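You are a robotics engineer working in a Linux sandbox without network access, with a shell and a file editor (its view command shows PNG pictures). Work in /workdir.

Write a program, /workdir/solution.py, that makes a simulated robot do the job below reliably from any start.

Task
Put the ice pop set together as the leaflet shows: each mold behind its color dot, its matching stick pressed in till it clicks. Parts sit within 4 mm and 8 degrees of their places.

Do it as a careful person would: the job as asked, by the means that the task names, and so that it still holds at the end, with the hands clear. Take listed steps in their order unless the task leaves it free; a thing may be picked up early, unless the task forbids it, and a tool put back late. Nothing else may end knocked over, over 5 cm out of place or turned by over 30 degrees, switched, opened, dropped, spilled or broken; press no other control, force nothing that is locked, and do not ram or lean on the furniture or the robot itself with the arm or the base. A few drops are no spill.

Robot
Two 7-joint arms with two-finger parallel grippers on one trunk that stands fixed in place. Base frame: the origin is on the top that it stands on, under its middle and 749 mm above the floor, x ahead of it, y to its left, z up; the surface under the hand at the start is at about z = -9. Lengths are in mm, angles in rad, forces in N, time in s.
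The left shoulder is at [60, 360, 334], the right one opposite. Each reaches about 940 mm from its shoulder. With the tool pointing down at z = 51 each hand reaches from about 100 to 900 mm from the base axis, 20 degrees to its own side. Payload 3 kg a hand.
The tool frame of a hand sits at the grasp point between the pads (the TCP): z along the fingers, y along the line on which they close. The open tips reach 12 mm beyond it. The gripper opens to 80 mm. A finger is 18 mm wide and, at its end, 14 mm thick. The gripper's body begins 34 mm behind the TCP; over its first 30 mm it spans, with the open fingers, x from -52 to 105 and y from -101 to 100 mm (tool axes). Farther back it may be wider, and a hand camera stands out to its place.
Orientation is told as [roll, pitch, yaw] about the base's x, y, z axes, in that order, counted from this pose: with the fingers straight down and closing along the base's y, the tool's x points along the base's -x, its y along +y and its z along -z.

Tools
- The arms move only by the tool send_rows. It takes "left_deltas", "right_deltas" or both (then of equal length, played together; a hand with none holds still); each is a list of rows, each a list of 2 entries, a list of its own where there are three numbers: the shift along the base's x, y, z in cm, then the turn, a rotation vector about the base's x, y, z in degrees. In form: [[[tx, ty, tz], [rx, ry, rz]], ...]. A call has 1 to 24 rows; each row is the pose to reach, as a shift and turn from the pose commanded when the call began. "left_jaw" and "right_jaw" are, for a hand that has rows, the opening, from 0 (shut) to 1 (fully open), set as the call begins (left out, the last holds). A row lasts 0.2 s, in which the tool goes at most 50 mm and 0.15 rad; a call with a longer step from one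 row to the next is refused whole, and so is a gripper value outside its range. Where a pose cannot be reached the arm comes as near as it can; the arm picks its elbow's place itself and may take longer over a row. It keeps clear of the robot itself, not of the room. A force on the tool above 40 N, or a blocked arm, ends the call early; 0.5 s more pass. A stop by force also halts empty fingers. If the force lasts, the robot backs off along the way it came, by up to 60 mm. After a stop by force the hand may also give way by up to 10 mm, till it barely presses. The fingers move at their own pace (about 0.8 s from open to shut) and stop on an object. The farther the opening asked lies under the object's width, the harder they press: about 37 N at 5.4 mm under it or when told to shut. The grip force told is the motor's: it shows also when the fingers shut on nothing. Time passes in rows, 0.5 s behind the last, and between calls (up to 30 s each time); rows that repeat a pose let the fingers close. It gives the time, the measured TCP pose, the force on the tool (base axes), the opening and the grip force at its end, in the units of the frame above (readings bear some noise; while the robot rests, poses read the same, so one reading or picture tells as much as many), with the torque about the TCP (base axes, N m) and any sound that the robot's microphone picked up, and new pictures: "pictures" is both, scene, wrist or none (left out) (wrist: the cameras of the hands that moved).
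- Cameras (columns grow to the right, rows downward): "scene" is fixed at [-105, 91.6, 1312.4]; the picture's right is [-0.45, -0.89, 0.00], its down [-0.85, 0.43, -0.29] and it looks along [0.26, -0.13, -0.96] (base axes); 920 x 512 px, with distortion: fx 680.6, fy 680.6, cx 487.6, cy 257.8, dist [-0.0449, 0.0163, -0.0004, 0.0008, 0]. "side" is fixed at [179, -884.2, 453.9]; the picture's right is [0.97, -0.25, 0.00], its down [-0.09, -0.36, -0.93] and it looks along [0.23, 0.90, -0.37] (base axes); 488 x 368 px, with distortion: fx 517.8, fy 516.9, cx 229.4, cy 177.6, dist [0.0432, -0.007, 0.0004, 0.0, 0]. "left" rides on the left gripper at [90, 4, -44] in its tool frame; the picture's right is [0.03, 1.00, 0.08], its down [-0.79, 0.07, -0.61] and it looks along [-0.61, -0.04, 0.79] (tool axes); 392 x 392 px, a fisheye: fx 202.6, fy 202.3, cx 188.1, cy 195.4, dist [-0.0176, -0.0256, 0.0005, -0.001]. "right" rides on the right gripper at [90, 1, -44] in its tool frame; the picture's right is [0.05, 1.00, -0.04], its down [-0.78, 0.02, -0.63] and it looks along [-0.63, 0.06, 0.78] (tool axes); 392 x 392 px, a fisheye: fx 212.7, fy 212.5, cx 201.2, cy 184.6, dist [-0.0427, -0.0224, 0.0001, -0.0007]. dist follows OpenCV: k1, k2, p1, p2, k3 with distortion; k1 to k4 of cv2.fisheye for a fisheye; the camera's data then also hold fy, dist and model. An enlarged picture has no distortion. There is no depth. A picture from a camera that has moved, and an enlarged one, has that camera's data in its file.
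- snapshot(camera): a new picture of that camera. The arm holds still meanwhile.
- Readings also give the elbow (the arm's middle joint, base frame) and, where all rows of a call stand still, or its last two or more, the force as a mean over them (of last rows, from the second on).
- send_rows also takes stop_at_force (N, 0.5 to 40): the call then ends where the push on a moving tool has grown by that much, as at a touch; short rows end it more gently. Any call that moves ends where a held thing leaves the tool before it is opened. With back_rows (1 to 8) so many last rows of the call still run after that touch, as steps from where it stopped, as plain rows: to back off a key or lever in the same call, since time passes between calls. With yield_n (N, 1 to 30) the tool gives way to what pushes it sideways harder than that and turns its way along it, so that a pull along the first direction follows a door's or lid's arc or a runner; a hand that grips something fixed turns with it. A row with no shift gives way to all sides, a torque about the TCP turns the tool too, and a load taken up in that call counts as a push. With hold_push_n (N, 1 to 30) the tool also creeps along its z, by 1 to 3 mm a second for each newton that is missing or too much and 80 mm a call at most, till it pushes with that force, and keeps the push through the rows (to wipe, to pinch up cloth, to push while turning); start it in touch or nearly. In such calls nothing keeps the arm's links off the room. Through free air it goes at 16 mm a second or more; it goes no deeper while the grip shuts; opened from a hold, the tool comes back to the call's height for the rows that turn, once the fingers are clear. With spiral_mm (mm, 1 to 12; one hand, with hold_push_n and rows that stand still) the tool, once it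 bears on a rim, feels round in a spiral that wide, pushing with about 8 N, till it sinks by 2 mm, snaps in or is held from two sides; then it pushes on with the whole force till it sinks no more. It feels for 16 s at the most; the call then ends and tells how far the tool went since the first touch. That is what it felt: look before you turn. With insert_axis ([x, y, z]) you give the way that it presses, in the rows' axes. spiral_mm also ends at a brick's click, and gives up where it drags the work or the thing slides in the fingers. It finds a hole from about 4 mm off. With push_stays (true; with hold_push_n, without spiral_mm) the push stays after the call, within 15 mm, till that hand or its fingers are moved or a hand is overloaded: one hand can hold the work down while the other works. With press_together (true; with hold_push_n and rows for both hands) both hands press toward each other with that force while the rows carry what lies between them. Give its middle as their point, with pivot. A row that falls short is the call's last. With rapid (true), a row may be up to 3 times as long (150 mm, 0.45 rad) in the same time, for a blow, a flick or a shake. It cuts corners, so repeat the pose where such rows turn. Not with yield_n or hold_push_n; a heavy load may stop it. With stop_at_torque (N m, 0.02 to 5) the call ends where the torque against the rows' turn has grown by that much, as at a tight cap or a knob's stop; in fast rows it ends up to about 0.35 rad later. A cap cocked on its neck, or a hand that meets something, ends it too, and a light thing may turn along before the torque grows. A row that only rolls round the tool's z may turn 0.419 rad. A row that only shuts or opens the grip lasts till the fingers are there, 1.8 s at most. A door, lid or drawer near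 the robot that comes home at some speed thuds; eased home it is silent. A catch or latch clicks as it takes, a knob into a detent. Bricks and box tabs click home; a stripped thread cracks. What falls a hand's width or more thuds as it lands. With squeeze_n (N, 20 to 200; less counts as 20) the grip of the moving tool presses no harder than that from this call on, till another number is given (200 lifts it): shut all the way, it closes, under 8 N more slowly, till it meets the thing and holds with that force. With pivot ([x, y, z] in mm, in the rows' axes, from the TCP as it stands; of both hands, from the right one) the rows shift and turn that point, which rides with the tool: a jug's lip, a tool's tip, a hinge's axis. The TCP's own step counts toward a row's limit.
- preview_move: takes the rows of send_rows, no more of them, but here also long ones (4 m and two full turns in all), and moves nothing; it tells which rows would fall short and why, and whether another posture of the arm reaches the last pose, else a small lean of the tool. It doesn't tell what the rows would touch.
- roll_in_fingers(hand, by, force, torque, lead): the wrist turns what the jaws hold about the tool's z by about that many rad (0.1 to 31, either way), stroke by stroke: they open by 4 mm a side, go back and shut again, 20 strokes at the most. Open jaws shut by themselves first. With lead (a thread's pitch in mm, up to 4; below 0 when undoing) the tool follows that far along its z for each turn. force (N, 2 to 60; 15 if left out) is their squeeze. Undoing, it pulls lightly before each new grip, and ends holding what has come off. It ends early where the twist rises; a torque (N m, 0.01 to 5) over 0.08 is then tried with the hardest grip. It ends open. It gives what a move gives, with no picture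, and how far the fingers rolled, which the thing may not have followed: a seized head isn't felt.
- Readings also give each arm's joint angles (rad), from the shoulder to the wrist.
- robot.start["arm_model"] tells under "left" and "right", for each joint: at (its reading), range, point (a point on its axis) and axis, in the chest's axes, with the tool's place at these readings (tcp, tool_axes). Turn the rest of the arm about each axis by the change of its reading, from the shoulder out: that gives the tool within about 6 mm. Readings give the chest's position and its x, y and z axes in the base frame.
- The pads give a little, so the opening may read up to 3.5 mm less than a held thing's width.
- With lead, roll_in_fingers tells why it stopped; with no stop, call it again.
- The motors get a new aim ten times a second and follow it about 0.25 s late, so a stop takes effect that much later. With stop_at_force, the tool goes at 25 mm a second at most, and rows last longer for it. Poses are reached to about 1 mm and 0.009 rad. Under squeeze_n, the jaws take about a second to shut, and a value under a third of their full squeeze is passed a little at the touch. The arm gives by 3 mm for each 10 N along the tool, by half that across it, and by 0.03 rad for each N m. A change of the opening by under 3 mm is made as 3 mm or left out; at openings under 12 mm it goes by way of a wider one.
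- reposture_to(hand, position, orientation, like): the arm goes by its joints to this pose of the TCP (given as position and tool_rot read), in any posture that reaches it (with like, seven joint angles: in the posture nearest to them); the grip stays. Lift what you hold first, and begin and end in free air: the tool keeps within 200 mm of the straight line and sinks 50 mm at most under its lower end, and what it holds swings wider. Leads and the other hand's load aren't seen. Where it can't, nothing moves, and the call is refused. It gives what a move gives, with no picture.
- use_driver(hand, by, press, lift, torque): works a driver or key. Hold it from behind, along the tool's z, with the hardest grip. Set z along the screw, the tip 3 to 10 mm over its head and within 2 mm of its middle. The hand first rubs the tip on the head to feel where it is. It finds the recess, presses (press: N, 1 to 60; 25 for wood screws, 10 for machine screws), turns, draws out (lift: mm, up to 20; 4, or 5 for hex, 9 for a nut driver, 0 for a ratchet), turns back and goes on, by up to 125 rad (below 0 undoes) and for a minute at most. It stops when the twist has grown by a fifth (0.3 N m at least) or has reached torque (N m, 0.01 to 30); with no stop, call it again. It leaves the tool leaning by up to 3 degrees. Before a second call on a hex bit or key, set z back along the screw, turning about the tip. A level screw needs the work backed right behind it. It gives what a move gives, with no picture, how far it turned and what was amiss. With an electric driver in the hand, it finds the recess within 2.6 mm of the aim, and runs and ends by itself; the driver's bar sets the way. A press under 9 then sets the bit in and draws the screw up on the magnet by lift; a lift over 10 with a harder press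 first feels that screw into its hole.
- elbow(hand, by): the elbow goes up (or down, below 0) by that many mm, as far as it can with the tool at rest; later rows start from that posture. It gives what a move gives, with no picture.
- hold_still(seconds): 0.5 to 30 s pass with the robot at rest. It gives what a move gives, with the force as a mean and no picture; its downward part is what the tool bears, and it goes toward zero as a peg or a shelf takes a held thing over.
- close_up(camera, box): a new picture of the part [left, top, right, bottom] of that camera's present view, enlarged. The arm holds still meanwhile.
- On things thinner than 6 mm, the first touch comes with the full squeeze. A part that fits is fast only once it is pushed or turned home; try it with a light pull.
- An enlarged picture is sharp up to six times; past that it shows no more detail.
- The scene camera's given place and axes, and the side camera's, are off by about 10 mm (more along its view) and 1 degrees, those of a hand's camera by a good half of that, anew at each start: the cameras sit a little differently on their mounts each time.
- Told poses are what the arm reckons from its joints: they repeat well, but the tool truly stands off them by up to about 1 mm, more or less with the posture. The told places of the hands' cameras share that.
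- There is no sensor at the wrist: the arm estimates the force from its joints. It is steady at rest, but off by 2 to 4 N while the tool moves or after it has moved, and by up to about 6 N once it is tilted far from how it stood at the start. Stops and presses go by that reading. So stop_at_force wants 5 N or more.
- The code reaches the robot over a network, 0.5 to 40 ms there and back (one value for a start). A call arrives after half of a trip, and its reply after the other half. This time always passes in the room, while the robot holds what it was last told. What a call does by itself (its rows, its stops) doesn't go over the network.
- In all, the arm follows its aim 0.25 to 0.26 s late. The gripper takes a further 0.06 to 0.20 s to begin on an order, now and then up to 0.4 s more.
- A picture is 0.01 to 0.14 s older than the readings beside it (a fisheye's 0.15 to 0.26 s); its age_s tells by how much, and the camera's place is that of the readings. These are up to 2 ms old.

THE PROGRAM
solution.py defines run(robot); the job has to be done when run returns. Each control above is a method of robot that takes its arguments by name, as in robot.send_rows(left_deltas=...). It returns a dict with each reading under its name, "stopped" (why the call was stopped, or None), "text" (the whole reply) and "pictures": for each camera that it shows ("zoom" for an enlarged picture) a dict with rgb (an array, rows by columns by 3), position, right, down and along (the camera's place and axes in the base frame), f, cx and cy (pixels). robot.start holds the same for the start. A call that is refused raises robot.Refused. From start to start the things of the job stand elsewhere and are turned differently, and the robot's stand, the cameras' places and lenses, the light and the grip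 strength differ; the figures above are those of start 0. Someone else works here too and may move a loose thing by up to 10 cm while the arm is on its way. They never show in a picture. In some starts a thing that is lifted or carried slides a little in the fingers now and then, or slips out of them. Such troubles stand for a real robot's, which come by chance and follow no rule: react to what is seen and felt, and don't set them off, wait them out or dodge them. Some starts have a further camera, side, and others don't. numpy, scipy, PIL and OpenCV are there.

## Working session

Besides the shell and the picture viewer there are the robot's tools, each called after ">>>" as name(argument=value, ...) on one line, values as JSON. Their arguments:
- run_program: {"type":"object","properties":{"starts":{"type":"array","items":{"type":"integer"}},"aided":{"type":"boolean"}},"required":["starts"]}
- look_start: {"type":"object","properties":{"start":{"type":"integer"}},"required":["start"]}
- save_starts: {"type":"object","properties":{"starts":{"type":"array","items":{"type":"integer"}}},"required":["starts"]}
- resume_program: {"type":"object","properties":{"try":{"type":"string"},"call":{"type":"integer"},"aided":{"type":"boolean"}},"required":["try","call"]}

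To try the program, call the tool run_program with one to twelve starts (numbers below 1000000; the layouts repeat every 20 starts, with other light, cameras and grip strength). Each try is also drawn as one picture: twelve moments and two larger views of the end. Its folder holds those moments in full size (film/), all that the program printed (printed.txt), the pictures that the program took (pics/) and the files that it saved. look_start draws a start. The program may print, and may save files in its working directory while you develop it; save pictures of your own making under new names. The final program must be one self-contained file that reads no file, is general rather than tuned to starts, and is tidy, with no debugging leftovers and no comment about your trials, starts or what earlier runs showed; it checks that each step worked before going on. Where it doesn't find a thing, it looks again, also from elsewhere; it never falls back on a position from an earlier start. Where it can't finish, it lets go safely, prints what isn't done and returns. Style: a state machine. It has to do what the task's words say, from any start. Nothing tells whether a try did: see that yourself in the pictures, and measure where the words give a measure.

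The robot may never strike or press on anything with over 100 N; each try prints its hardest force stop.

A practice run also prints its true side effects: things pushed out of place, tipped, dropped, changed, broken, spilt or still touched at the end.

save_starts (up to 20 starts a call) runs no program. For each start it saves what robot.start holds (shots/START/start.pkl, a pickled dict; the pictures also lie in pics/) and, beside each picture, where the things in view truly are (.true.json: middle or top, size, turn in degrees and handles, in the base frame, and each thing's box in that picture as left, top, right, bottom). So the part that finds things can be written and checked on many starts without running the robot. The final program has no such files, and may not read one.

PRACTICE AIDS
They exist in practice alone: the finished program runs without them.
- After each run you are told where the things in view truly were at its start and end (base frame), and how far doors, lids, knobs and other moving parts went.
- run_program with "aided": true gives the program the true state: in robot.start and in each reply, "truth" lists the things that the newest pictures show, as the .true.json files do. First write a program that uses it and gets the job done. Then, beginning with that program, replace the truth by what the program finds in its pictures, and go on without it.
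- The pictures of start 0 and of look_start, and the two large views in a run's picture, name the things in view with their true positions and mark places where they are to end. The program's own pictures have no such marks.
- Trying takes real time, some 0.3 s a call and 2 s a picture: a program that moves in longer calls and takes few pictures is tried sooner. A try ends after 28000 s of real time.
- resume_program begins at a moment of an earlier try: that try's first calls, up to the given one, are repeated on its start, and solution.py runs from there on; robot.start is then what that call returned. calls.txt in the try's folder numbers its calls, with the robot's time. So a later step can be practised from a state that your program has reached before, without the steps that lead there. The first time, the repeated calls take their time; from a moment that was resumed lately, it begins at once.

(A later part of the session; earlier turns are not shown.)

View /workdir/dev/ov0.jpg

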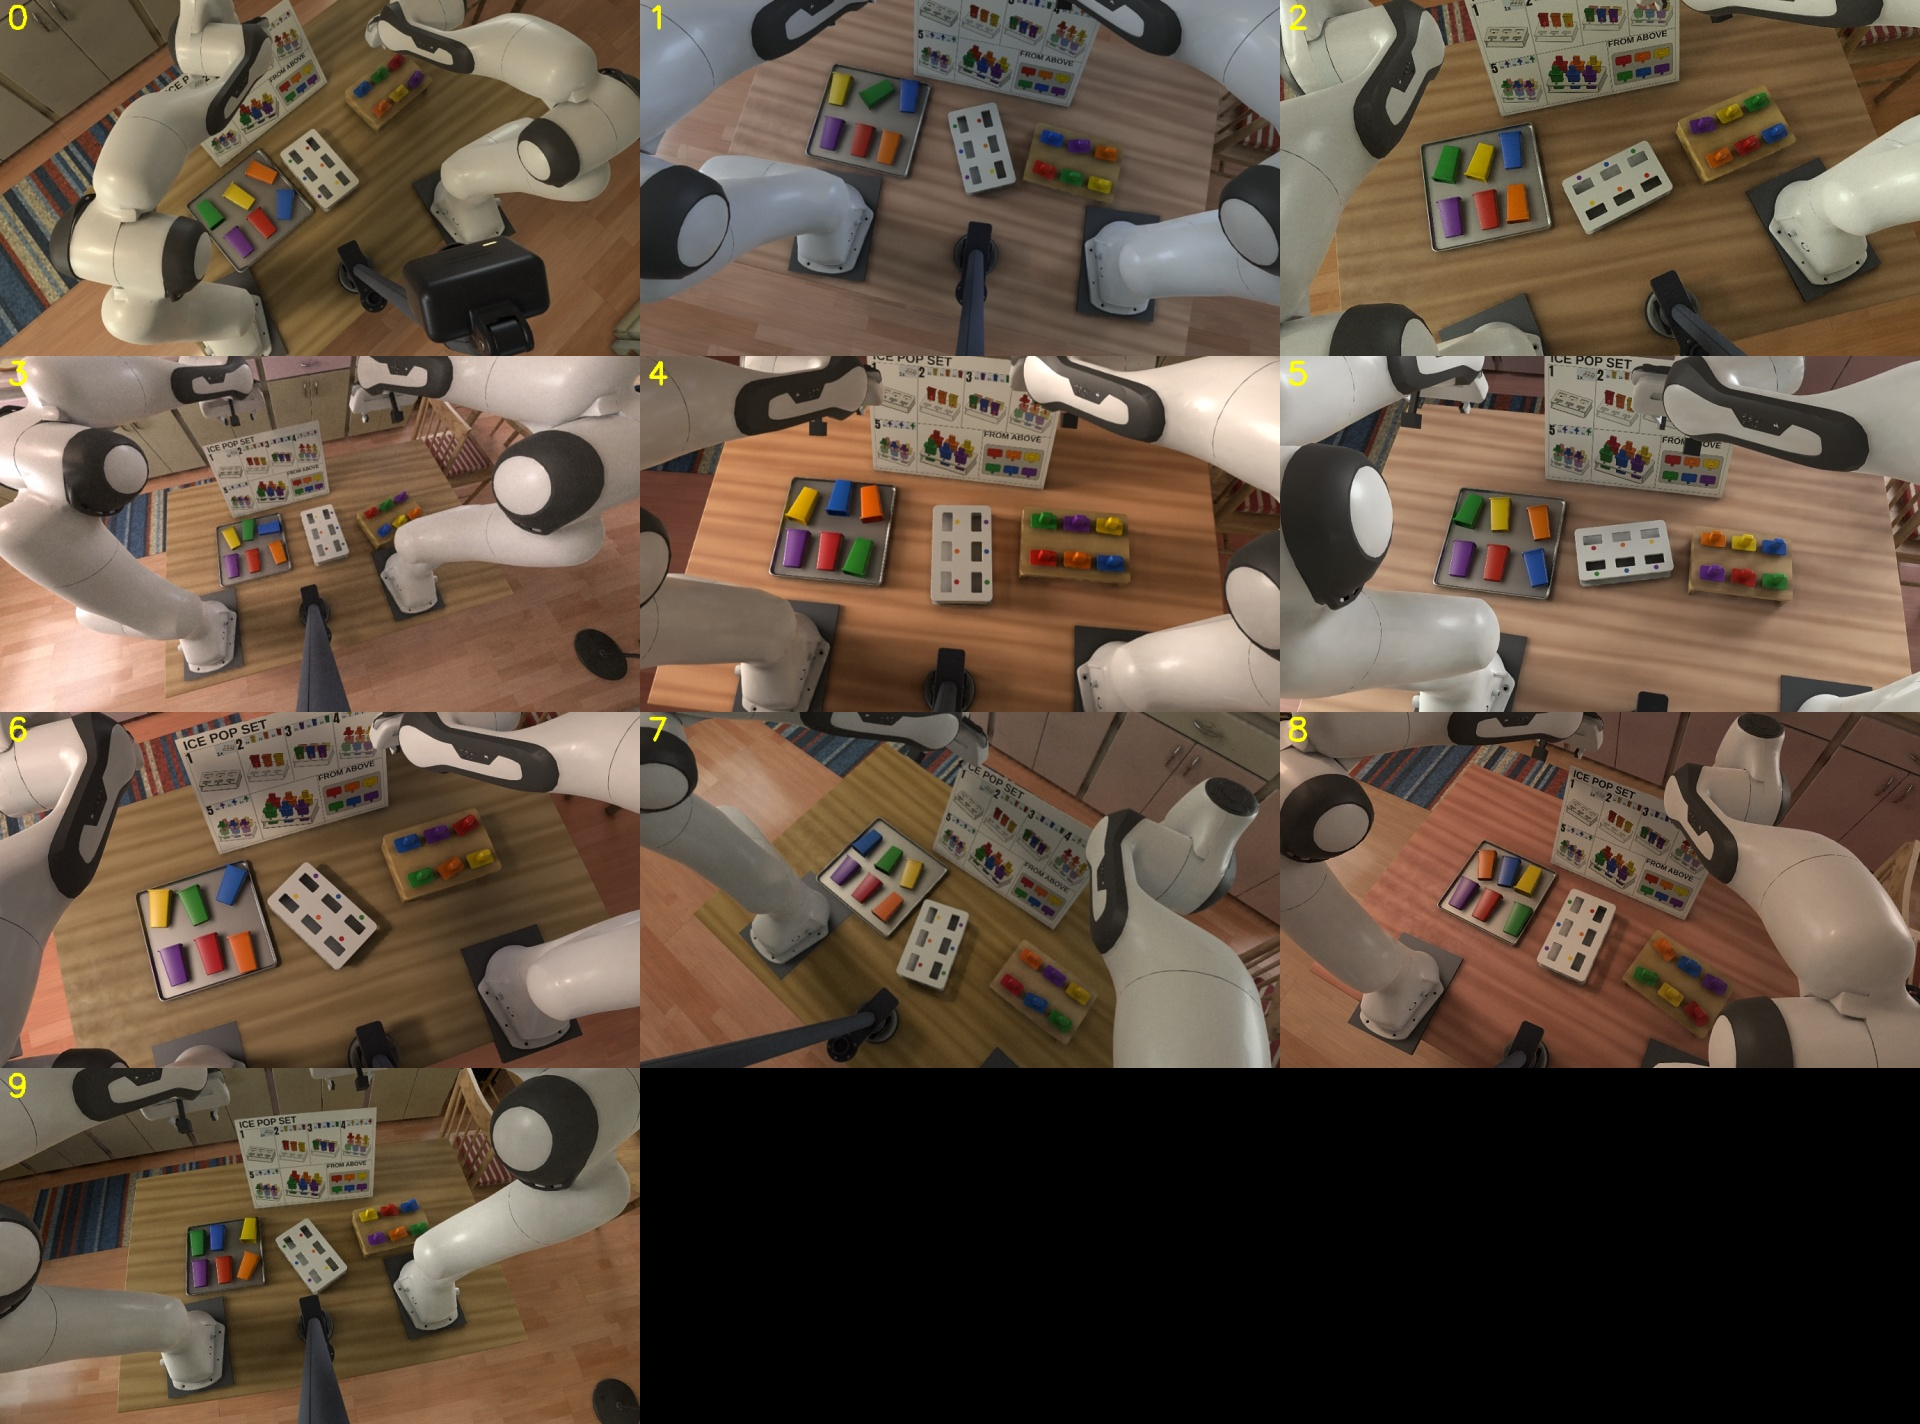

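View /workdir/dev/ov1.jpg

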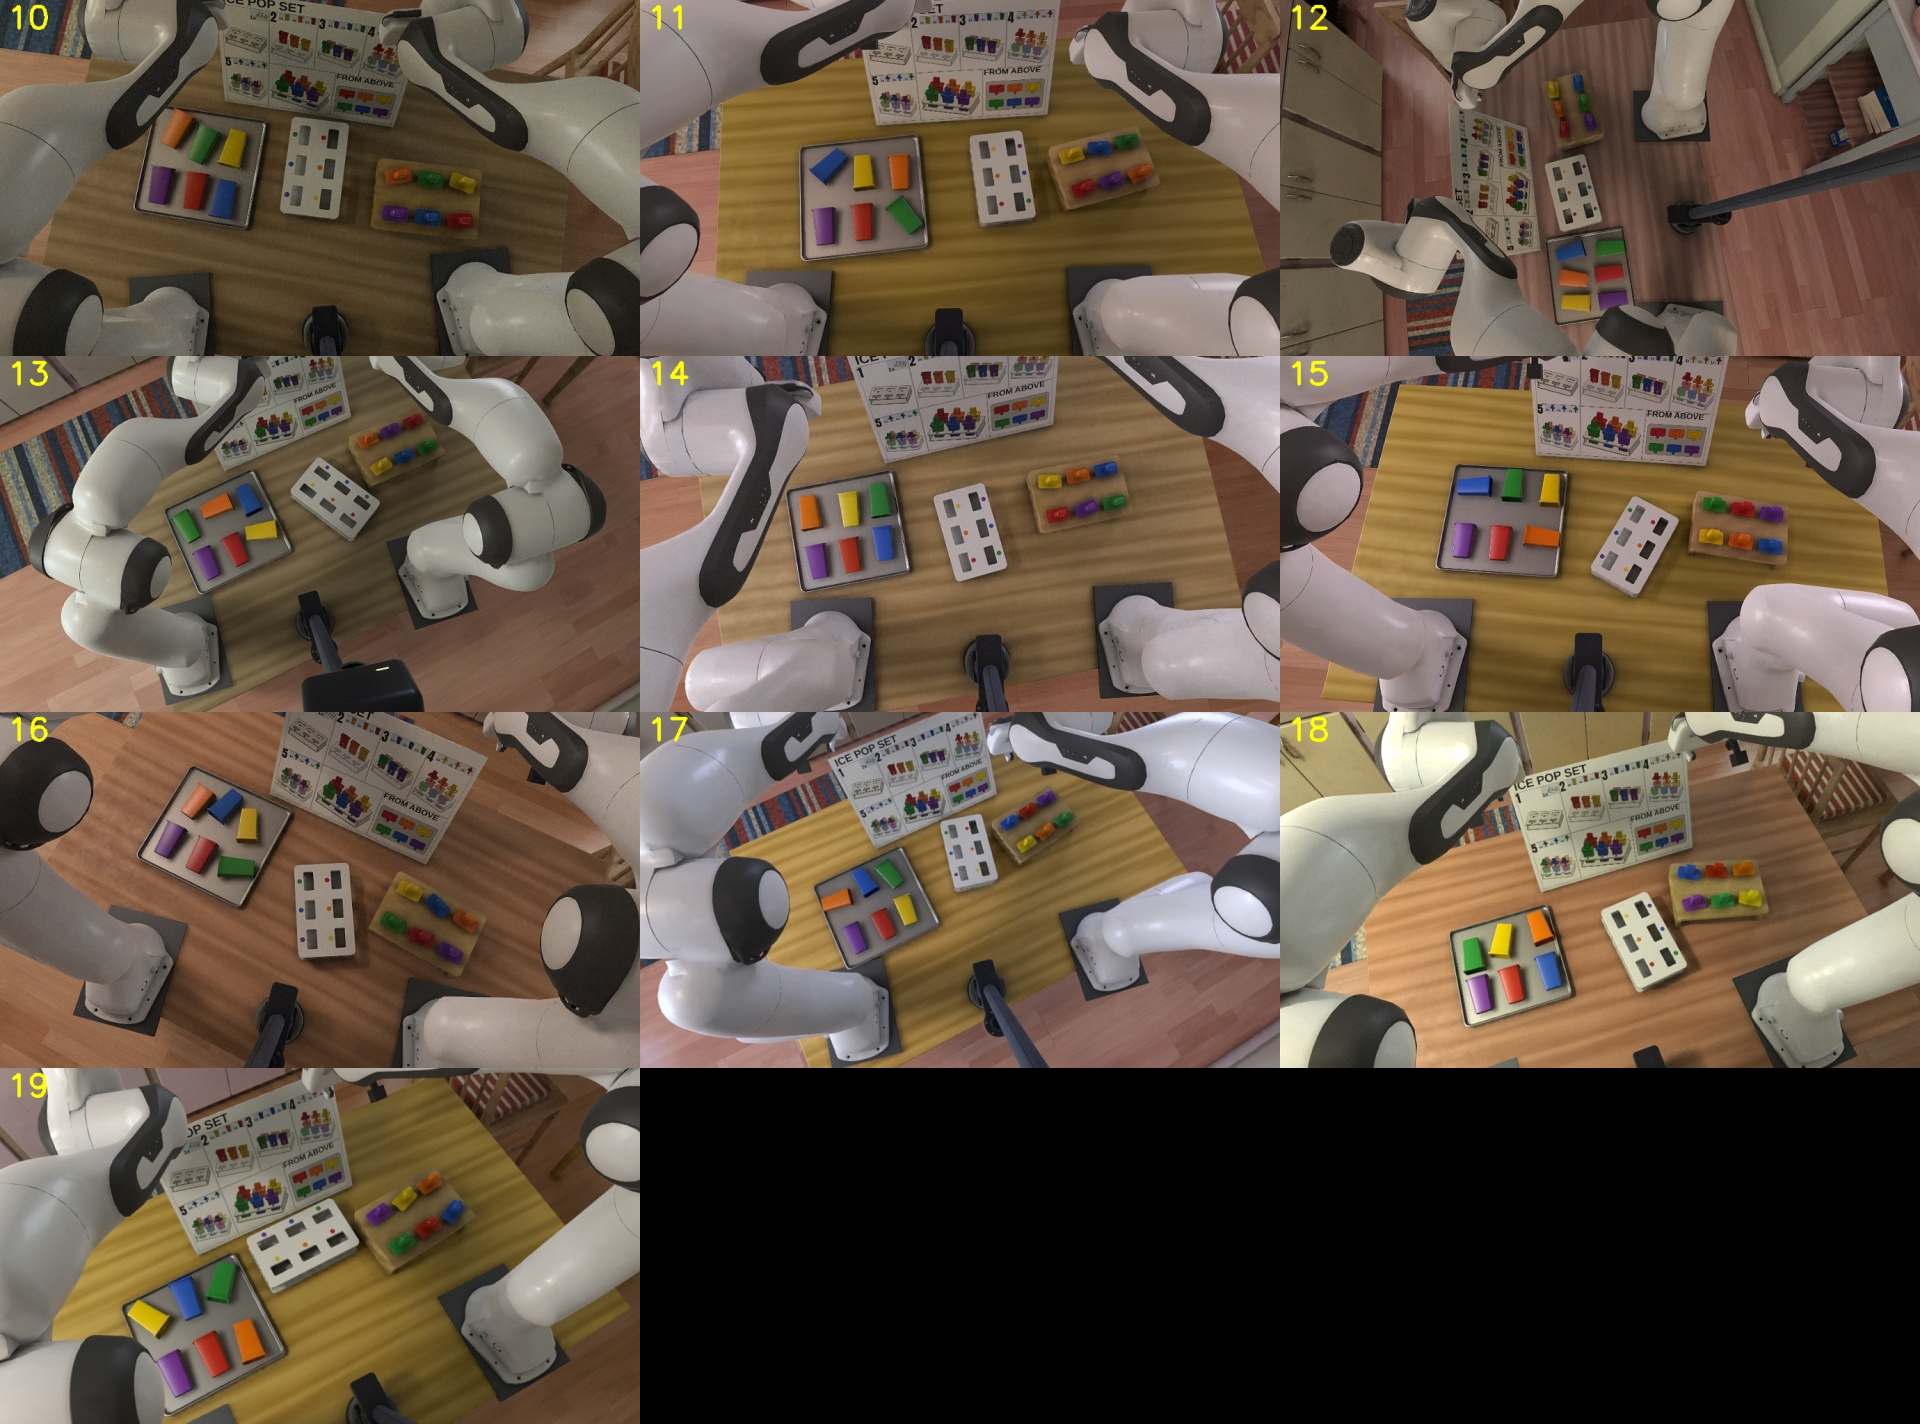

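```bash
cd /workdir; cat > solution.py <<'E'
import numpy as np, cv2, pickle
def proj(p,X):
    d=np.array(X,float)-p['position']; z=d@p['along']
    return p['cx']+p['f']*(d@p['right'])/z, p['cy']+p['f']*(d@p['down'])/z, z
def run(robot):
    s=robot.start
    print(s['truth'])
    T={t['name']:t for t in (s['truth']['things'] if isinstance(s['truth'],dict) else s['truth'])}
    def zoom(cam,X,r):
        p=s['pictures'][cam]; u,v,z=proj(p,X); k=r*p['f']/z
        h,w=p['rgb'].shape[:2]
        o=robot.close_up(camera=cam,box=[int(max(0,u-k)),int(max(0,v-k)),int(min(w,u+k)),int(min(h,v+k))])
        z=o['pictures']['zoom']; print(cam,k,{a:(b.shape if a=='rgb' else b) for a,b in z.items()}); return o
    o=zoom('scene',T['leaflet']['centre'],240); print(o['text'],list(o))
    zoom('scene',T['ice pop stand']['centre'],130)
    zoom('scene',T['mold tray']['centre'],150)
    zoom('scene',T['bamboo drying board']['centre'],130)
    zoom('side',T['bamboo drying board']['centre'],130)
    zoom('side',T['ice pop stand']['centre'],130)
    zoom('side',T['mold tray']['centre'],150)
E
```

```text
(no output)
```

>>> run_program(starts=[6], aided=true)

```text
start 6: the program ran to its end; ended at 0 s after 7 calls; force stops 0; side effects: none; picture: runs/003_start6/film.png
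truly, at the start (base frame, mm): ice pop stand middle [320.0, 14.0, 22.0], turned 29.0 degrees; red ice pop mold middle [311.0, 273.0, 14.0], turned 91.0 degrees; orange ice pop mold middle [293.0, 202.0, 14.0], turned 90.0 degrees; yellow ice pop mold middle [445.0, 359.0, 14.0], turned 74.0 degrees; green ice pop mold middle [427.0, 281.0, 14.0], turned 97.0 degrees; blue ice pop mold middle [449.0, 190.0, 14.0], turned 53.0 degrees; purple ice pop mold middle [310.0, 355.0, 14.0], turned 91.0 degrees; red ice pop stick middle [412.0, -352.0, 61.0], turned -76.0 degrees; orange ice pop stick middle [328.0, -283.0, 61.0], turned 105.0 degrees; yellow ice pop stick middle [329.0, -353.0, 61.0], turned 91.0 degrees; green ice pop stick middle [327.0, -212.0, 61.0], turned -88.0 degrees; blue ice pop stick middle [410.0, -212.0, 61.0], turned 91.0 degrees; purple ice pop stick middle [411.0, -282.0, 61.0], turned 91.0 degrees; bamboo drying board middle [369.0, -282.0, 30.0], turned -89.0 degrees; leaflet middle [630.0, -12.0, 130.0], turned -90.0 degrees; mold tray middle [372.0, 274.0, 5.0], turned -89.0 degrees
truly, at the end (base frame, mm): ice pop stand middle [320.0, 14.0, 22.0], turned 29.0 degrees; red ice pop mold middle [311.0, 273.0, 14.0], turned 91.0 degrees; orange ice pop mold middle [293.0, 202.0, 14.0], turned 90.0 degrees; yellow ice pop mold middle [445.0, 359.0, 14.0], turned 74.0 degrees; green ice pop mold middle [427.0, 281.0, 14.0], turned 97.0 degrees; blue ice pop mold middle [449.0, 190.0, 14.0], turned 53.0 degrees; purple ice pop mold middle [310.0, 355.0, 14.0], turned 91.0 degrees; red ice pop stick middle [412.0, -352.0, 61.0], turned -76.0 degrees; orange ice pop stick middle [328.0, -283.0, 61.0], turned 105.0 degrees; yellow ice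 pop stick middle [329.0, -353.0, 61.0], turned 91.0 degrees; green ice pop stick middle [327.0, -212.0, 61.0], turned -88.0 degrees; blue ice pop stick middle [410.0, -212.0, 61.0], turned 91.0 degrees; purple ice pop stick middle [411.0, -282.0, 61.0], turned 91.0 degrees; bamboo drying board middle [369.0, -282.0, 30.0], turned -89.0 degrees; leaflet middle [630.0, -12.0, 130.0], turned -90.0 degrees; mold tray middle [372.0, 274.0, 5.0], turned -89.0 degrees
'bamboo drying board', 'centre': [369.0, -282.0, 30.0], 'size': [227.0, 155.0, 66.0], 'yaw': -89.0, 'tilt': 0, 'foot_top_z': [-3.0, 64.0]}, {'name': 'leaflet', 'centre': [630.0, -12.0, 130.0], 'size': [420.0, 193.0, 265.0], 'yaw': -90.0, 'tilt': 0, 'foot_top_z': [-3.0, 263.0]}, {'name': 'mold tray', 'centre': [372.0, 274.0, 5.0], 'size': [270.0, 260.0, 15.0], 'yaw': -89.0, 'tilt': 0, 'foot_top_z': [-3.0, 12.0]}]
scene 160.67384650211991 {'position': array([ 121.1,   90.9, 1050. ]), 'right': array([-0.3132, -0.9497,  0.    ]), 'down': array([-0.9221,  0.3041, -0.2393]), 'along': array([ 0.2273, -0.075 , -0.9709]), 'f': 1544.9, 'cx': 558.8, 'cy': 574.2, 'age_s': 0.093, 'rgb': (511, 920, 3)}
2.27 times; it has an f, cx and cy of its own ['stopped', 'text', '2.27 times; it has an f, cx and cy of its own', 'truth', 'pictures']
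scene 84.34005186744467 {'position': array([ 121.1,   90.9, 1050. ]), 'right': array([-0.3132, -0.9497,  0.    ]), 'down': array([-0.9221,  0.3041, -0.2393]), 'along': array([ 0.2273, -0.075 , -0.9709]), 'f': 2043.5, 'cx': 440.5, 'cy': 180.1, 'age_s': 0.08, 'rgb': (511, 920, 3)}
scene 96.50363885077125 {'position': array([ 121.1,   90.9, 1050. ]), 'right': array([-0.3132, -0.9497,  0.    ]), 'down': array([-0.9221,  0.3041, -0.2393]), 'along': array([ 0.2273, -0.075 , -0.9709]), 'f': 1764.3, 'cx': 889.2, 'cy': 128.0, 'age_s': 0.11, 'rgb': (511, 920, 3)}
scene 82.33321143437253 {'position': array([ 121.1,   90.9, 1050. ]), 'right': array([-0.3132, -0.9497,  0.    ]), 'down': array([-0.9221,  0.3041, -0.2393]), 'along': array([ 0.2273, -0.075 , -0.9709]), 'f': 2077.7, 'cx': -77.0, 'cy': 447.8, 'age_s': 0.097, 'rgb': (511, 920, 3)}
side 51.65168456838115 {'position': array([ 94.8, 831.1, 407.6]), 'right': array([-0.895 , -0.4461,  0.    ]), 'down': array([-0.1537,  0.3084, -0.9387]), 'along': array([ 0.4187, -0.8402, -0.3446]), 'f': 1697.2, 'cx': -112.9, 'cy': 231.2, 'age_s': 0.08, 'rgb': (372, 488, 3)}
side 66.71471909674331 {'position': array([ 94.8, 831.1, 407.6]), 'right': array([-0.895 , -0.4461,  0.    ]), 'down': array([-0.1537,  0.3084, -0.9387]), 'along': array([ 0.4187, -0.8402, -0.3446]), 'f': 1305.6, 'cx': 13.9, 'cy': 80.7, 'age_s': 0.08, 'rgb': (372, 488, 3)}
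side 97.2989770762863 {'position': array([ 94.8, 831.1, 407.6]), 'right': array([-0.895 , -0.4461,  0.    ]), 'down': array([-0.1537,  0.3084, -0.9387]), 'along': array([ 0.4187, -0.8402, -0.3446]), 'f': 1065.1, 'cx': 243.9, 'cy': -18.2, 'age_s': 0.1, 'rgb': (372, 488, 3)}
```

```bash
cd /workdir; ls runs/003_start6 runs/003_start6/*/; cat runs/003_start6/calls.txt; python3 -c "
import cv2,glob,numpy as np
f=sorted(glob.glob('runs/003_start6/pics/*zoom*.png')); print(f)
I=[cv2.imread(x) for x in f]
a=np.vstack([np.hstack(I[0:2]),np.hstack(I[2:4])])
b=np.hstack(I[4:7]); b=cv2.resize(b,(a.shape[1],int(b.shape[0]*a.shape[1]/b.shape[1])))
cv2.imwrite('dev/v.jpg',np.vstack([a,b]),[1,92])"
```

```text
runs/003_start6:
calls.txt
film
film.png
pics
printed.txt
solution.py

runs/003_start6/film/:
00_0s.png
01_0s.png
02_0s.png
03_0s.png
04_0s.png
05_0s.png
06_0s.png
07_0s.png
08_0s.png
09_0s.png
10_0s.png
11_0s.png

runs/003_start6/pics/:
000_left.json
000_left.png
000_right.json
000_right.png
000_scene.json
000_scene.png
000_side.json
000_side.png
001_zoom.json
001_zoom.png
002_zoom.json
002_zoom.png
003_zoom.json
003_zoom.png
004_zoom.json
004_zoom.png
005_zoom.json
005_zoom.png
006_zoom.json
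006_zoom.png
007_zoom.json
007_zoom.png
1 0.0 s close_up
2 0.1 s close_up
3 0.1 s close_up
4 0.1 s close_up
5 0.1 s close_up
6 0.1 s close_up
7 0.2 s close_up
['runs/003_start6/pics/001_zoom.png', 'runs/003_start6/pics/002_zoom.png', 'runs/003_start6/pics/003_zoom.png', 'runs/003_start6/pics/004_zoom.png', 'runs/003_start6/pics/005_zoom.png', 'runs/003_start6/pics/006_zoom.png', 'runs/003_start6/pics/007_zoom.png']
```

View /workdir/dev/v.jpg

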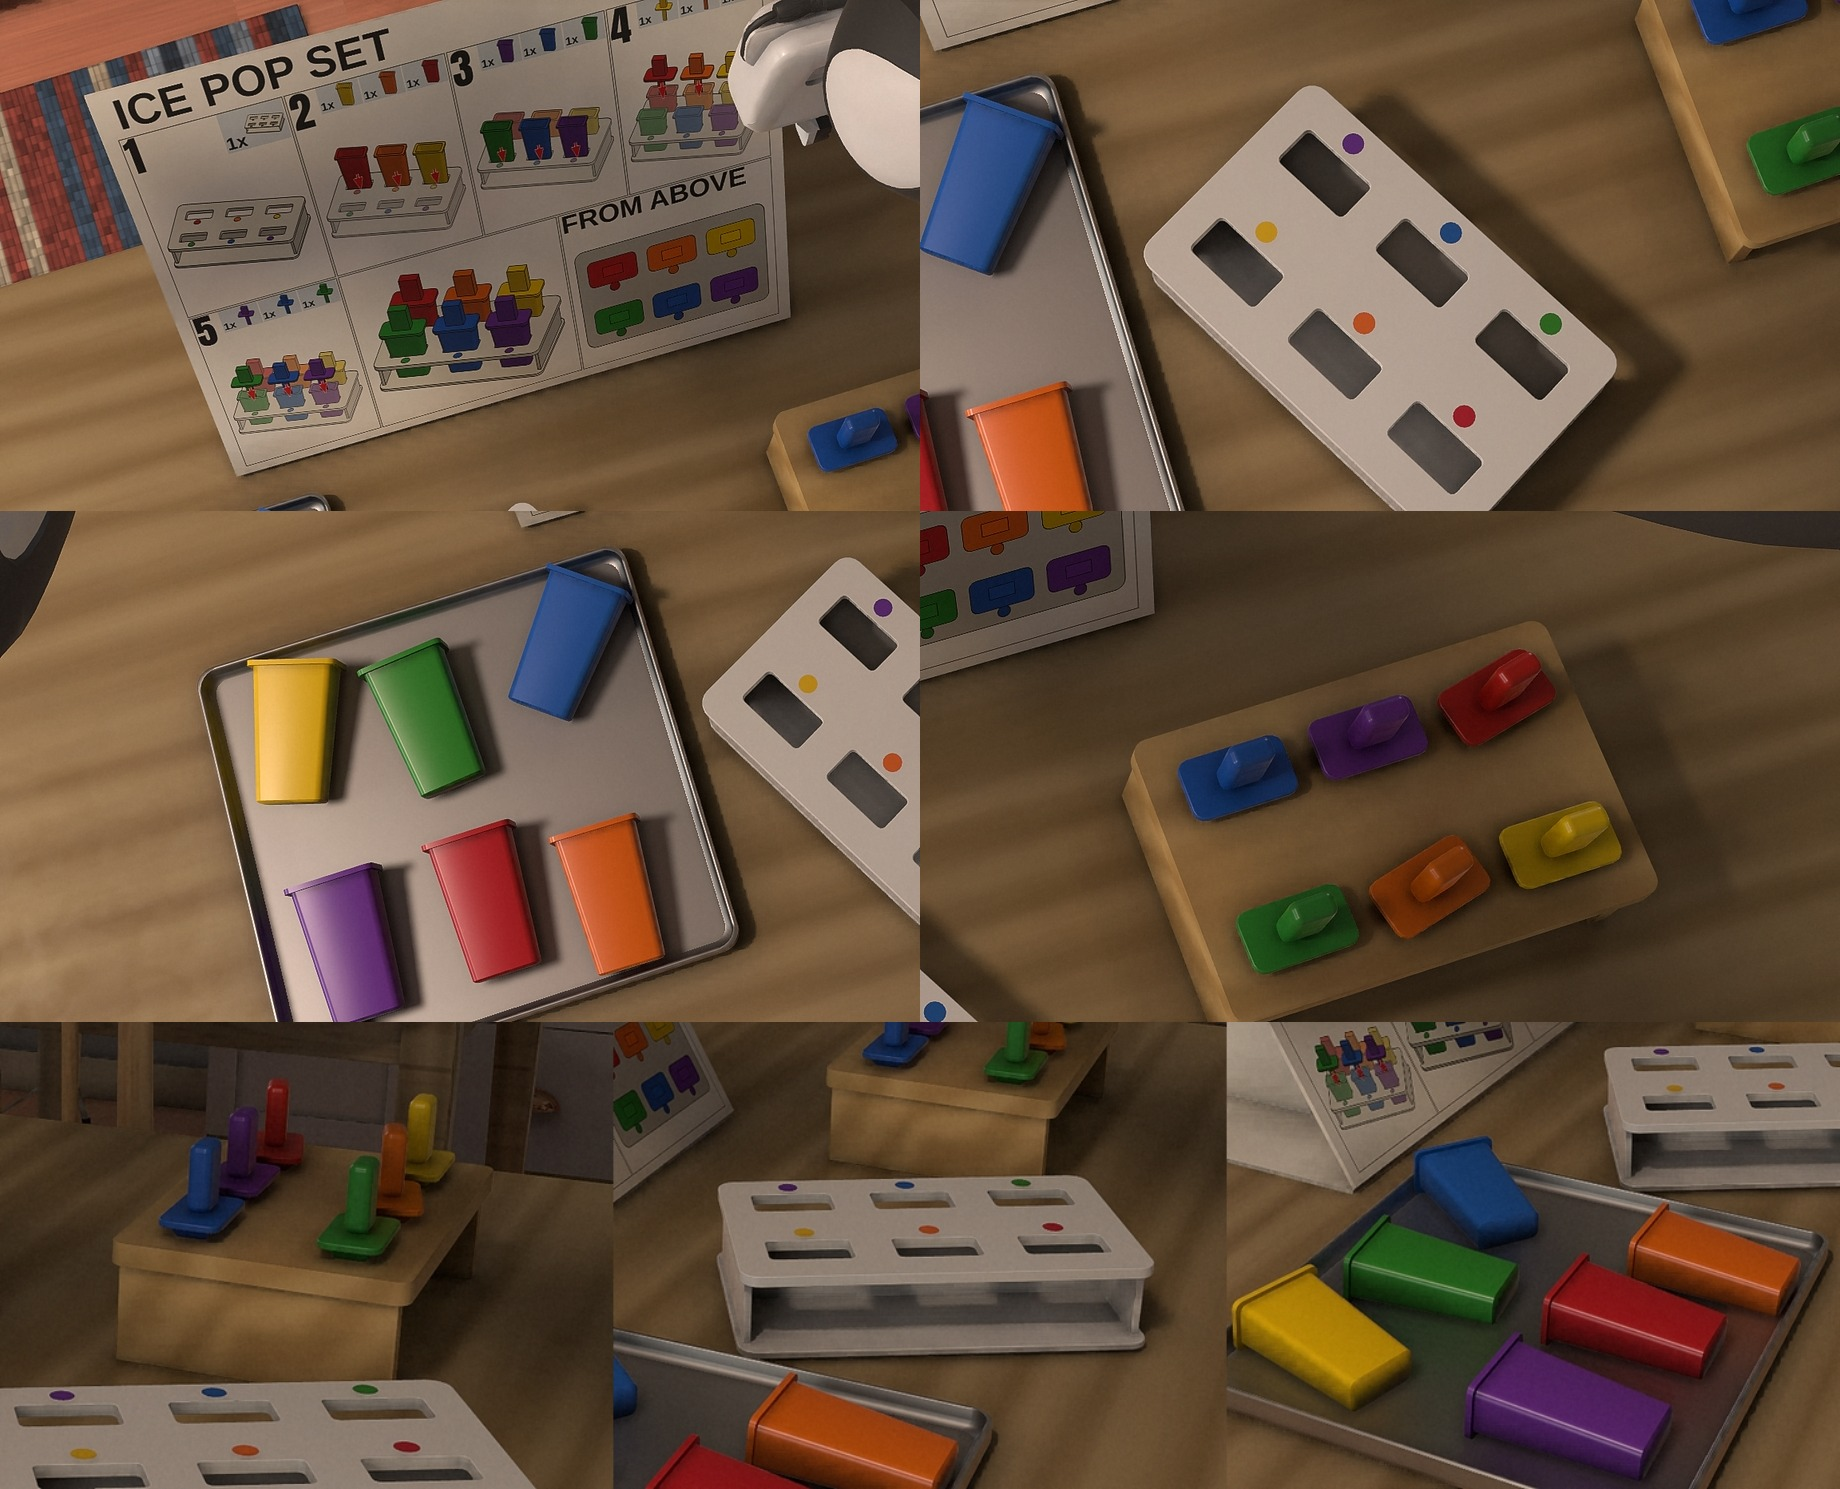

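```bash
cd /workdir; cat > dev/lib0.py <<'E'
import numpy as np, cv2, pickle, time
from scipy.spatial.transform import Rotation as Rot
np.set_printoptions(precision=2,suppress=True,linewidth=150)
R0=np.diag([-1.,1,-1])
def unit(v): v=np.array(v,float); return v/np.linalg.norm(v)
def frame(z,x):
    z=unit(z); x=np.array(x,float); x=unit(x-z*(x@z)); return np.c_[x,np.cross(z,x),z]
def rz(a): return Rot.from_euler('z',a,degrees=True).as_matrix()
def proj(p,X):
    d=np.atleast_2d(X)-p['position']; c=np.c_[d@p['right'],d@p['down'],d@p['along']]
    fy=p.get('fy',p['f'])
    if p.get('model')=='fisheye':
        r=np.hypot(c[:,0],c[:,1])+1e-9; t=np.arctan2(r,c[:,2]); k=p['dist']
        s=t*(1+k[0]*t**2+k[1]*t**4+k[2]*t**6+k[3]*t**8)/r; x,y=c[:,0]*s,c[:,1]*s
    else:
        x,y=c[:,0]/c[:,2],c[:,1]/c[:,2]
        if 'dist' in p:
            k1,k2,p1,p2,k3=p['dist']; r2=x*x+y*y; g=1+k1*r2+k2*r2**2+k3*r2**3
            x,y=x*g+2*p1*x*y+p2*(r2+2*x*x),y*g+p1*(r2+2*y*y)+2*p2*x*y
    return np.c_[p['cx']+p['f']*x,p['cy']+fy*y]
class Bot:
    def __init__(s,robot):
        s.r=robot; s.last=dict(robot.start); s.cams=dict(robot.start.get('pictures',{})); s.log=[]
        for c in ('scene','left','right'):
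            if c not in s.cams: s.cams[c]=robot.snapshot(camera=c)['pictures'][c]
        s.upd(robot.hold_still(seconds=0.5))
        s.mount={}
        for h in('left','right'):
            p,R=s.pose(h); c=s.cams[h]
            s.mount[h]=(R.T@(c['position']-p),R.T@np.c_[c['right'],c['down'],c['along']])
    def upd(s,o):
        s.last.update(o); return o
    def truth(s):
        o=s.r.snapshot(camera='scene'); return {t['name']:t for t in o['truth']}
    def pose(s,h): return np.array(s.last[h+'_position']),Rot.from_euler('xyz',s.last[h+'_tool_rot']).as_matrix()@R0
    def cam(s,c):
        p=dict(s.cams[c])
        if c in s.mount:
            t,R=s.pose(c); p['position']=t+R@s.mount[c][0]; p['right'],p['down'],p['along']=(R@s.mount[c][1]).T
        return p
    def move(s,step=45,jaw={},verbose=False,**kw):
        goals={h:kw.pop(h) for h in('left','right') if h in kw}
        while True:
            D={};n=1
            for h,(p,R) in goals.items():
                p0,Rc=s.pose(h); D[h]=(np.array(p)-p0,Rot.from_matrix(R@Rc.T).as_rotvec())
                n=max(n,int(np.ceil(max(np.linalg.norm(D[h][0])/step,np.linalg.norm(D[h][1])/0.14))))
            a={h+'_deltas':[[list(d*i/n/10),list(np.degrees(w)*i/n)] for i in range(1,min(n,22)+1)] for h,(d,w) in D.items()}
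            for h,g in jaw.items(): a[h+'_jaw']=g/80
            o=s.upd(s.r.send_rows(**a,**kw))
            if verbose: print(o['text'])
            if o['stopped']: print('STOPPED',o['stopped'])
            if n<=22 or o['stopped']: break
        for h,(p,R) in goals.items():
            p0,Rc=s.pose(h); print(o['t'],h,'err',p0-p,np.degrees(Rot.from_matrix(Rc@R.T).as_rotvec()),'q',np.array(o[h+'_joint angles']),'gap',o[h+'_finger_gap'],'F',o[h+'_wrist_force'])
        return o
    def zoom(s,c,X,r,tag=''):
        p=s.cam(c); (u,v),=proj(p,X); k=r*p['f']/np.linalg.norm(np.array(X)-p['position']); h,w=p['rgb'].shape[:2]
        kx=k*w/h
        o=s.r.close_up(camera=c,box=[int(max(0,u-kx)),int(max(0,v-k)),int(min(w,u+kx)),int(min(h,v+k))])
        z=o['pictures']['zoom']; s.log.append(dict(cam=c,tag=tag,pic=z,poses={h:s.pose(h) for h in s.mount},gaps={h:s.last[h+'_finger_gap'] for h in s.mount},truth=o.get('truth')))
        return z
    def snap(s,c,tag=''):
        o=s.r.snapshot(camera=c); z=o['pictures'][c]; s.log.append(dict(cam=c,tag=tag,pic=z,poses={h:s.pose(h) for h in s.mount},gaps={h:s.last[h+'_finger_gap'] for h in s.mount},truth=o.get('truth')))
        return z
    def save(s): pickle.dump(s.log,open('log.pkl','wb'))
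E
cat dev/lib0.py - > solution.py <<'E'
def run(robot):
    b=Bot(robot)
    b.move(left=([350,200,200],R0),right=([350,-300,300],R0),verbose=True)
    c=b.cams['side']['position']; d=c-np.array([350,200,0]); az=np.degrees(np.arctan2(d[1],d[0]))
    b.move(left=([350,200,280],rz(az-90)@R0),jaw={'left':40})
    b.zoom('side',[350,200,340],120,'hand from y')
    b.move(left=([350,200,280],rz(az-180)@R0))
    b.zoom('side',[350,200,340],120,'hand from x')
    # handover
    u=unit([0,-1,1]); n=unit([0,1,1]); P=np.array([330,30,220.])
    RL=frame(-n,-u); RR=frame(-u,[-1,0,0])
    b.move(left=(P,RL),right=(P+u*120,RR),jaw={'left':42,'right':45})
    o=robot.preview_move(right_deltas=[[list(-u*k),[0,0,0]] for k in range(1,11)]); print(o)
    b.move(right=(P+u*60,RR),stop_at_force=8,verbose=True)
    b.zoom('side',P+[0,0,50],150); b.zoom('scene',P+[0,0,50],150); b.snap('left'); b.snap('right')
    z=b.zoom('left',P,60); print({k:v for k,v in z.items() if k!='rgb'},z['rgb'].shape); print({k:v for k,v in b.cam('left').items() if k!='rgb'})
    z=b.zoom('right',P,40); print({k:v for k,v in z.items() if k!='rgb'},z['rgb'].shape); print({k:v for k,v in b.cam('right').items() if k!='rgb'})
    b.save()
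E
```

```text
(no output)
```

>>> run_program(starts=[6], aided=true)

```text
start 6: the program ran to its end; ended at 12 s after 15 calls; force stops 0; side effects: none; picture: runs/004_start6/film.png
truly, at the start (base frame, mm): ice pop stand middle [320.0, 14.0, 22.0], turned 29.0 degrees; red ice pop mold middle [311.0, 273.0, 14.0], turned 91.0 degrees; orange ice pop mold middle [293.0, 202.0, 14.0], turned 90.0 degrees; yellow ice pop mold middle [445.0, 359.0, 14.0], turned 74.0 degrees; green ice pop mold middle [427.0, 281.0, 14.0], turned 97.0 degrees; blue ice pop mold middle [449.0, 190.0, 14.0], turned 53.0 degrees; purple ice pop mold middle [310.0, 355.0, 14.0], turned 91.0 degrees; red ice pop stick middle [412.0, -352.0, 61.0], turned -76.0 degrees; orange ice pop stick middle [328.0, -283.0, 61.0], turned 105.0 degrees; yellow ice pop stick middle [329.0, -353.0, 61.0], turned 91.0 degrees; green ice pop stick middle [327.0, -212.0, 61.0], turned -88.0 degrees; blue ice pop stick middle [410.0, -212.0, 61.0], turned 91.0 degrees; purple ice pop stick middle [411.0, -282.0, 61.0], turned 91.0 degrees; bamboo drying board middle [369.0, -282.0, 30.0], turned -89.0 degrees; leaflet middle [630.0, -12.0, 130.0], turned -90.0 degrees; mold tray middle [372.0, 274.0, 5.0], turned -89.0 degrees
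truly, at the end (base frame, mm): ice pop stand middle [320.0, 14.0, 22.0], turned 29.0 degrees; red ice pop mold middle [311.0, 273.0, 14.0], turned 91.0 degrees; orange ice pop mold middle [293.0, 202.0, 14.0], turned 90.0 degrees; yellow ice pop mold middle [445.0, 359.0, 14.0], turned 74.0 degrees; green ice pop mold middle [427.0, 281.0, 14.0], turned 97.0 degrees; blue ice pop mold middle [449.0, 190.0, 14.0], turned 53.0 degrees; purple ice pop mold middle [310.0, 355.0, 14.0], turned 91.0 degrees; red ice pop stick middle [412.0, -352.0, 61.0], turned -76.0 degrees; orange ice pop stick middle [328.0, -283.0, 61.0], turned 105.0 degrees; yellow ice pop stick middle [329.0, -353.0, 61.0], turned 91.0 degrees; green ice pop stick middle [327.0, -212.0, 61.0], turned -88.0 degrees; blue ice pop stick middle [410.0, -212.0, 61.0], turned 91.0 degrees; purple ice pop stick middle [411.0, -282.0, 61.0], turned 91.0 degrees; leaflet middle [630.0, -12.0, 130.0], turned -90.0 degrees; mold tray middle [372.0, 274.0, 5.0], turned -89.0 degrees; bamboo drying board middle [369.0, -282.0, 30.0], turned -89.0 degrees
', 'centre': [411.0, -282.0, 61.0], 'size': [56.0, 33.0, 99.0], 'yaw': 91.0, 'tilt': 0, 'foot_top_z': [12.0, 111.0]}, {'name': 'leaflet', 'centre': [630.0, -12.0, 130.0], 'size': [420.0, 193.0, 265.0], 'yaw': -90.0, 'tilt': 0, 'foot_top_z': [-3.0, 263.0]}, {'name': 'mold tray', 'centre': [372.0, 274.0, 5.0], 'size': [270.0, 260.0, 15.0], 'yaw': -89.0, 'tilt': 0, 'foot_top_z': [-3.0, 12.0]}, {'name': 'bamboo drying board', 'centre': [369.0, -282.0, 30.0], 'size': [227.0, 155.0, 66.0], 'yaw': -89.0, 'tilt': 0, 'foot_top_z': [-3.0, 64.0]}], 'pictures': {}}
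t: 12.1
left_position: [330.0, 29.7, 219.9]
left_tool_rot: [-0.002, -0.785, -1.565]
left_wrist_force: [0.0, -0.6, -3.0]
left_ft_torque: [0.1, 0.1, -0.03]
left_finger_gap: 42.9
left_grasp_force: 0.0
left_joint angles: [1.864, -0.49, -0.993, 2.789, 1.319, 0.112, -2.049]
left_elbow: [158.0, 443.8, 634.2]
right_position: [329.9, -13.0, 262.5]
right_tool_rot: [0.784, 0.002, -0.002]
right_wrist_force: [-1.8, -1.7, -0.3]
right_ft_torque: [0.06, -0.22, -0.21]
right_finger_gap: 45.0
right_grasp_force: 0.0
right_joint angles: [0.922, -0.344, -0.047, 2.749, 1.393, 0.464, -0.344]
right_elbow: [45.9, -385.0, 658.9]
right joints allow a turn about the tool's z of: [2.443, -3.316]
chest position: [0.1, -0.1, 333.9]
chest axes: [[1.0, 0.0, 0.0], [0.0, 1.0, 0.0], [0.0, 0.0, 1.0]]
12.1 right err [-0.1  -0.57  0.07] [-0.08  0.11 -0.11] q [ 0.92 -0.34 -0.05  2.75  1.39  0.46 -0.34] gap 45.0 F [-1.8, -1.7, -0.3]
{'position': array([325.1, 119.6, 187.8]), 'right': array([ 1.  , -0.03,  0.05]), 'down': array([-0.05, -0.13,  0.99]), 'along': array([-0.02, -0.99, -0.13]), 'f': 91.4, 'cx': 195.8, 'cy': 195.8, 'age_s': 0.217} (392, 392, 3)
{'position': array([324.97, 119.56, 187.77]), 'right': array([ 1.  , -0.03,  0.05]), 'down': array([-0.05, -0.12,  0.99]), 'along': array([-0.02, -0.99, -0.12]), 'f': 207.6, 'cx': 195.2, 'cy': 199.0, 'fy': 207.3, 'dist': array([ 0.  , -0.04,  0.01, -0.  ]), 'model': 'fisheye', 'age_s': 0.196}
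{'position': array([244.2, -43. , 297.5]), 'right': array([0.01, 0.71, 0.71]), 'down': array([ 0.79, -0.44,  0.42]), 'along': array([ 0.61,  0.55, -0.57]), 'f': 623.1, 'cx': 208.3, 'cy': 180.1, 'age_s': 0.195} (392, 392, 3)
{'position': array([243.7 , -43.24, 297.59]), 'right': array([0.01, 0.71, 0.71]), 'down': array([ 0.79, -0.44,  0.42]), 'along': array([ 0.61,  0.55, -0.57]), 'f': 208.4, 'cx': 193.6, 'cy': 203.4, 'fy': 208.2, 'dist': array([-0.03, -0.03,  0.  , -0.  ]), 'model': 'fisheye', 'age_s': 0.174}
```

```bash
cd /workdir; cut -c1-420 runs/004_start6/printed.txt | grep -v "^left_\|^right_\|^chest"; ls runs/004_start6; cat > dev/mont.py <<'E'
import cv2,sys,numpy as np
def montage(I,W=1800,H=450):
    rows=[];cur=[];w=0
    for im in I:
        im=cv2.resize(im,(int(im.shape[1]*H/im.shape[0]),H),interpolation=cv2.INTER_AREA if im.shape[0]>H else cv2.INTER_CUBIC)
        if w+im.shape[1]>W and cur: rows.append(cur);cur=[];w=0
        cur.append(im);w+=im.shape[1]
    rows.append(cur); R=[np.hstack(r) for r in rows]; W=max(r.shape[1] for r in R)
    return np.vstack([np.pad(r,((0,0),(0,W-r.shape[1]),(0,0))) for r in R])
if __name__=='__main__':
    H=int(sys.argv[1]); I=[]
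    for f in sys.argv[2:]:
        im=cv2.imread(f); cv2.putText(im,f.split('/')[-1][:-4],(3,14),0,0.5,(255,255,255),1); I.append(im)
    cv2.imwrite('/workdir/dev/v.jpg',montage(I,H=H),[1,90])
E
python3 dev/mont.py 450 $(ls runs/004_start6/pics/*.png | grep -v /000_)
```

```text
t: 3.1
left joints allow a turn about the tool's z of: [4.887, -2.269]
right joints allow a turn about the tool's z of: [2.443, -4.712]
3.1 left err [ 0.1 -0.2  0.1] [-0.   -0.11 -0.06] q [ 0.3  -0.46  0.24  2.91  0.16  0.68  0.39] gap 80.0 F [0.7, 0.8, -0.6]
3.1 right err [-0.1 -0.1 -0.3] [ 0.11 -0.11 -0.11] q [ 0.14 -0.81  0.07  2.86  0.06  1.09  0.16] gap 80.0 F [-0.2, 0.2, -1.6]
4.2 left err [-0.4 -0.2  0.2] [0.01 0.13 0.1 ] q [ 0.23 -0.65  0.28  2.8   0.2   0.98  0.73] gap 40.1 F [0.5, 0.8, -0.6]
7.1 left err [ 0.4  0.4 -0.4] [-0.19  0.17 -0.08] q [ 0.55 -0.63 -0.04  2.81 -0.03  0.96 -0.67] gap 40.1 F [-1.0, 0.5, 0.0]
9.2 left err [ 0.6  0.2 -0.1] [0.02 0.   0.33] q [ 1.86 -0.49 -0.99  2.79  1.32  0.11 -2.05] gap 42.9 F [0.0, -0.5, -2.7]
9.2 right err [0.4  0.35 0.65] [-0.08  0.11 -0.11] q [ 0.81 -0.56 -0.06  2.83  1.11  0.58 -0.13] gap 45.0 F [-1.4, -1.0, -2.1]
{'stopped': None, 'text': 'every row is in reach', 'every row is in reach': '', 'truth': [{'name': 'ice pop stand', 'centre': [320.0, 14.0, 22.0], 'size': [217.0, 129.0, 50.0], 'yaw': 29.0, 'tilt': 0, 'foot_top_z': [-3.0, 47.0]}, {'name': 'red ice pop mold', 'centre': [311.0, 273.0, 14.0], 'size': [53.0, 30.0, 85.0], 'yaw': 91.0, 'tilt': 86, 'foot_top_z': [-4.0, 32.0]}, {'name': 'orange ice pop mold', 'centre': [293.
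t: 12.1
right joints allow a turn about the tool's z of: [2.443, -3.316]
12.1 right err [-0.1  -0.57  0.07] [-0.08  0.11 -0.11] q [ 0.92 -0.34 -0.05  2.75  1.39  0.46 -0.34] gap 45.0 F [-1.8, -1.7, -0.3]
{'position': array([325.1, 119.6, 187.8]), 'right': array([ 1.  , -0.03,  0.05]), 'down': array([-0.05, -0.13,  0.99]), 'along': array([-0.02, -0.99, -0.13]), 'f': 91.4, 'cx': 195.8, 'cy': 195.8, 'age_s': 0.217} (392, 392, 3)
{'position': array([324.97, 119.56, 187.77]), 'right': array([ 1.  , -0.03,  0.05]), 'down': array([-0.05, -0.12,  0.99]), 'along': array([-0.02, -0.99, -0.12]), 'f': 207.6, 'cx': 195.2, 'cy': 199.0, 'fy': 207.3, 'dist': array([ 0.  , -0.04,  0.01, -0.  ]), 'model': 'fisheye', 'age_s': 0.196}
{'position': array([244.2, -43. , 297.5]), 'right': array([0.01, 0.71, 0.71]), 'down': array([ 0.79, -0.44,  0.42]), 'along': array([ 0.61,  0.55, -0.57]), 'f': 623.1, 'cx': 208.3, 'cy': 180.1, 'age_s': 0.195} (392, 392, 3)
{'position': array([243.7 , -43.24, 297.59]), 'right': array([0.01, 0.71, 0.71]), 'down': array([ 0.79, -0.44,  0.42]), 'along': array([ 0.61,  0.55, -0.57]), 'f': 208.4, 'cx': 193.6, 'cy': 203.4, 'fy': 208.2, 'dist': array([-0.03, -0.03,  0.  , -0.  ]), 'model': 'fisheye', 'age_s': 0.174}
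calls.txt
film
film.png
log.pkl
pics
printed.txt
solution.py
```

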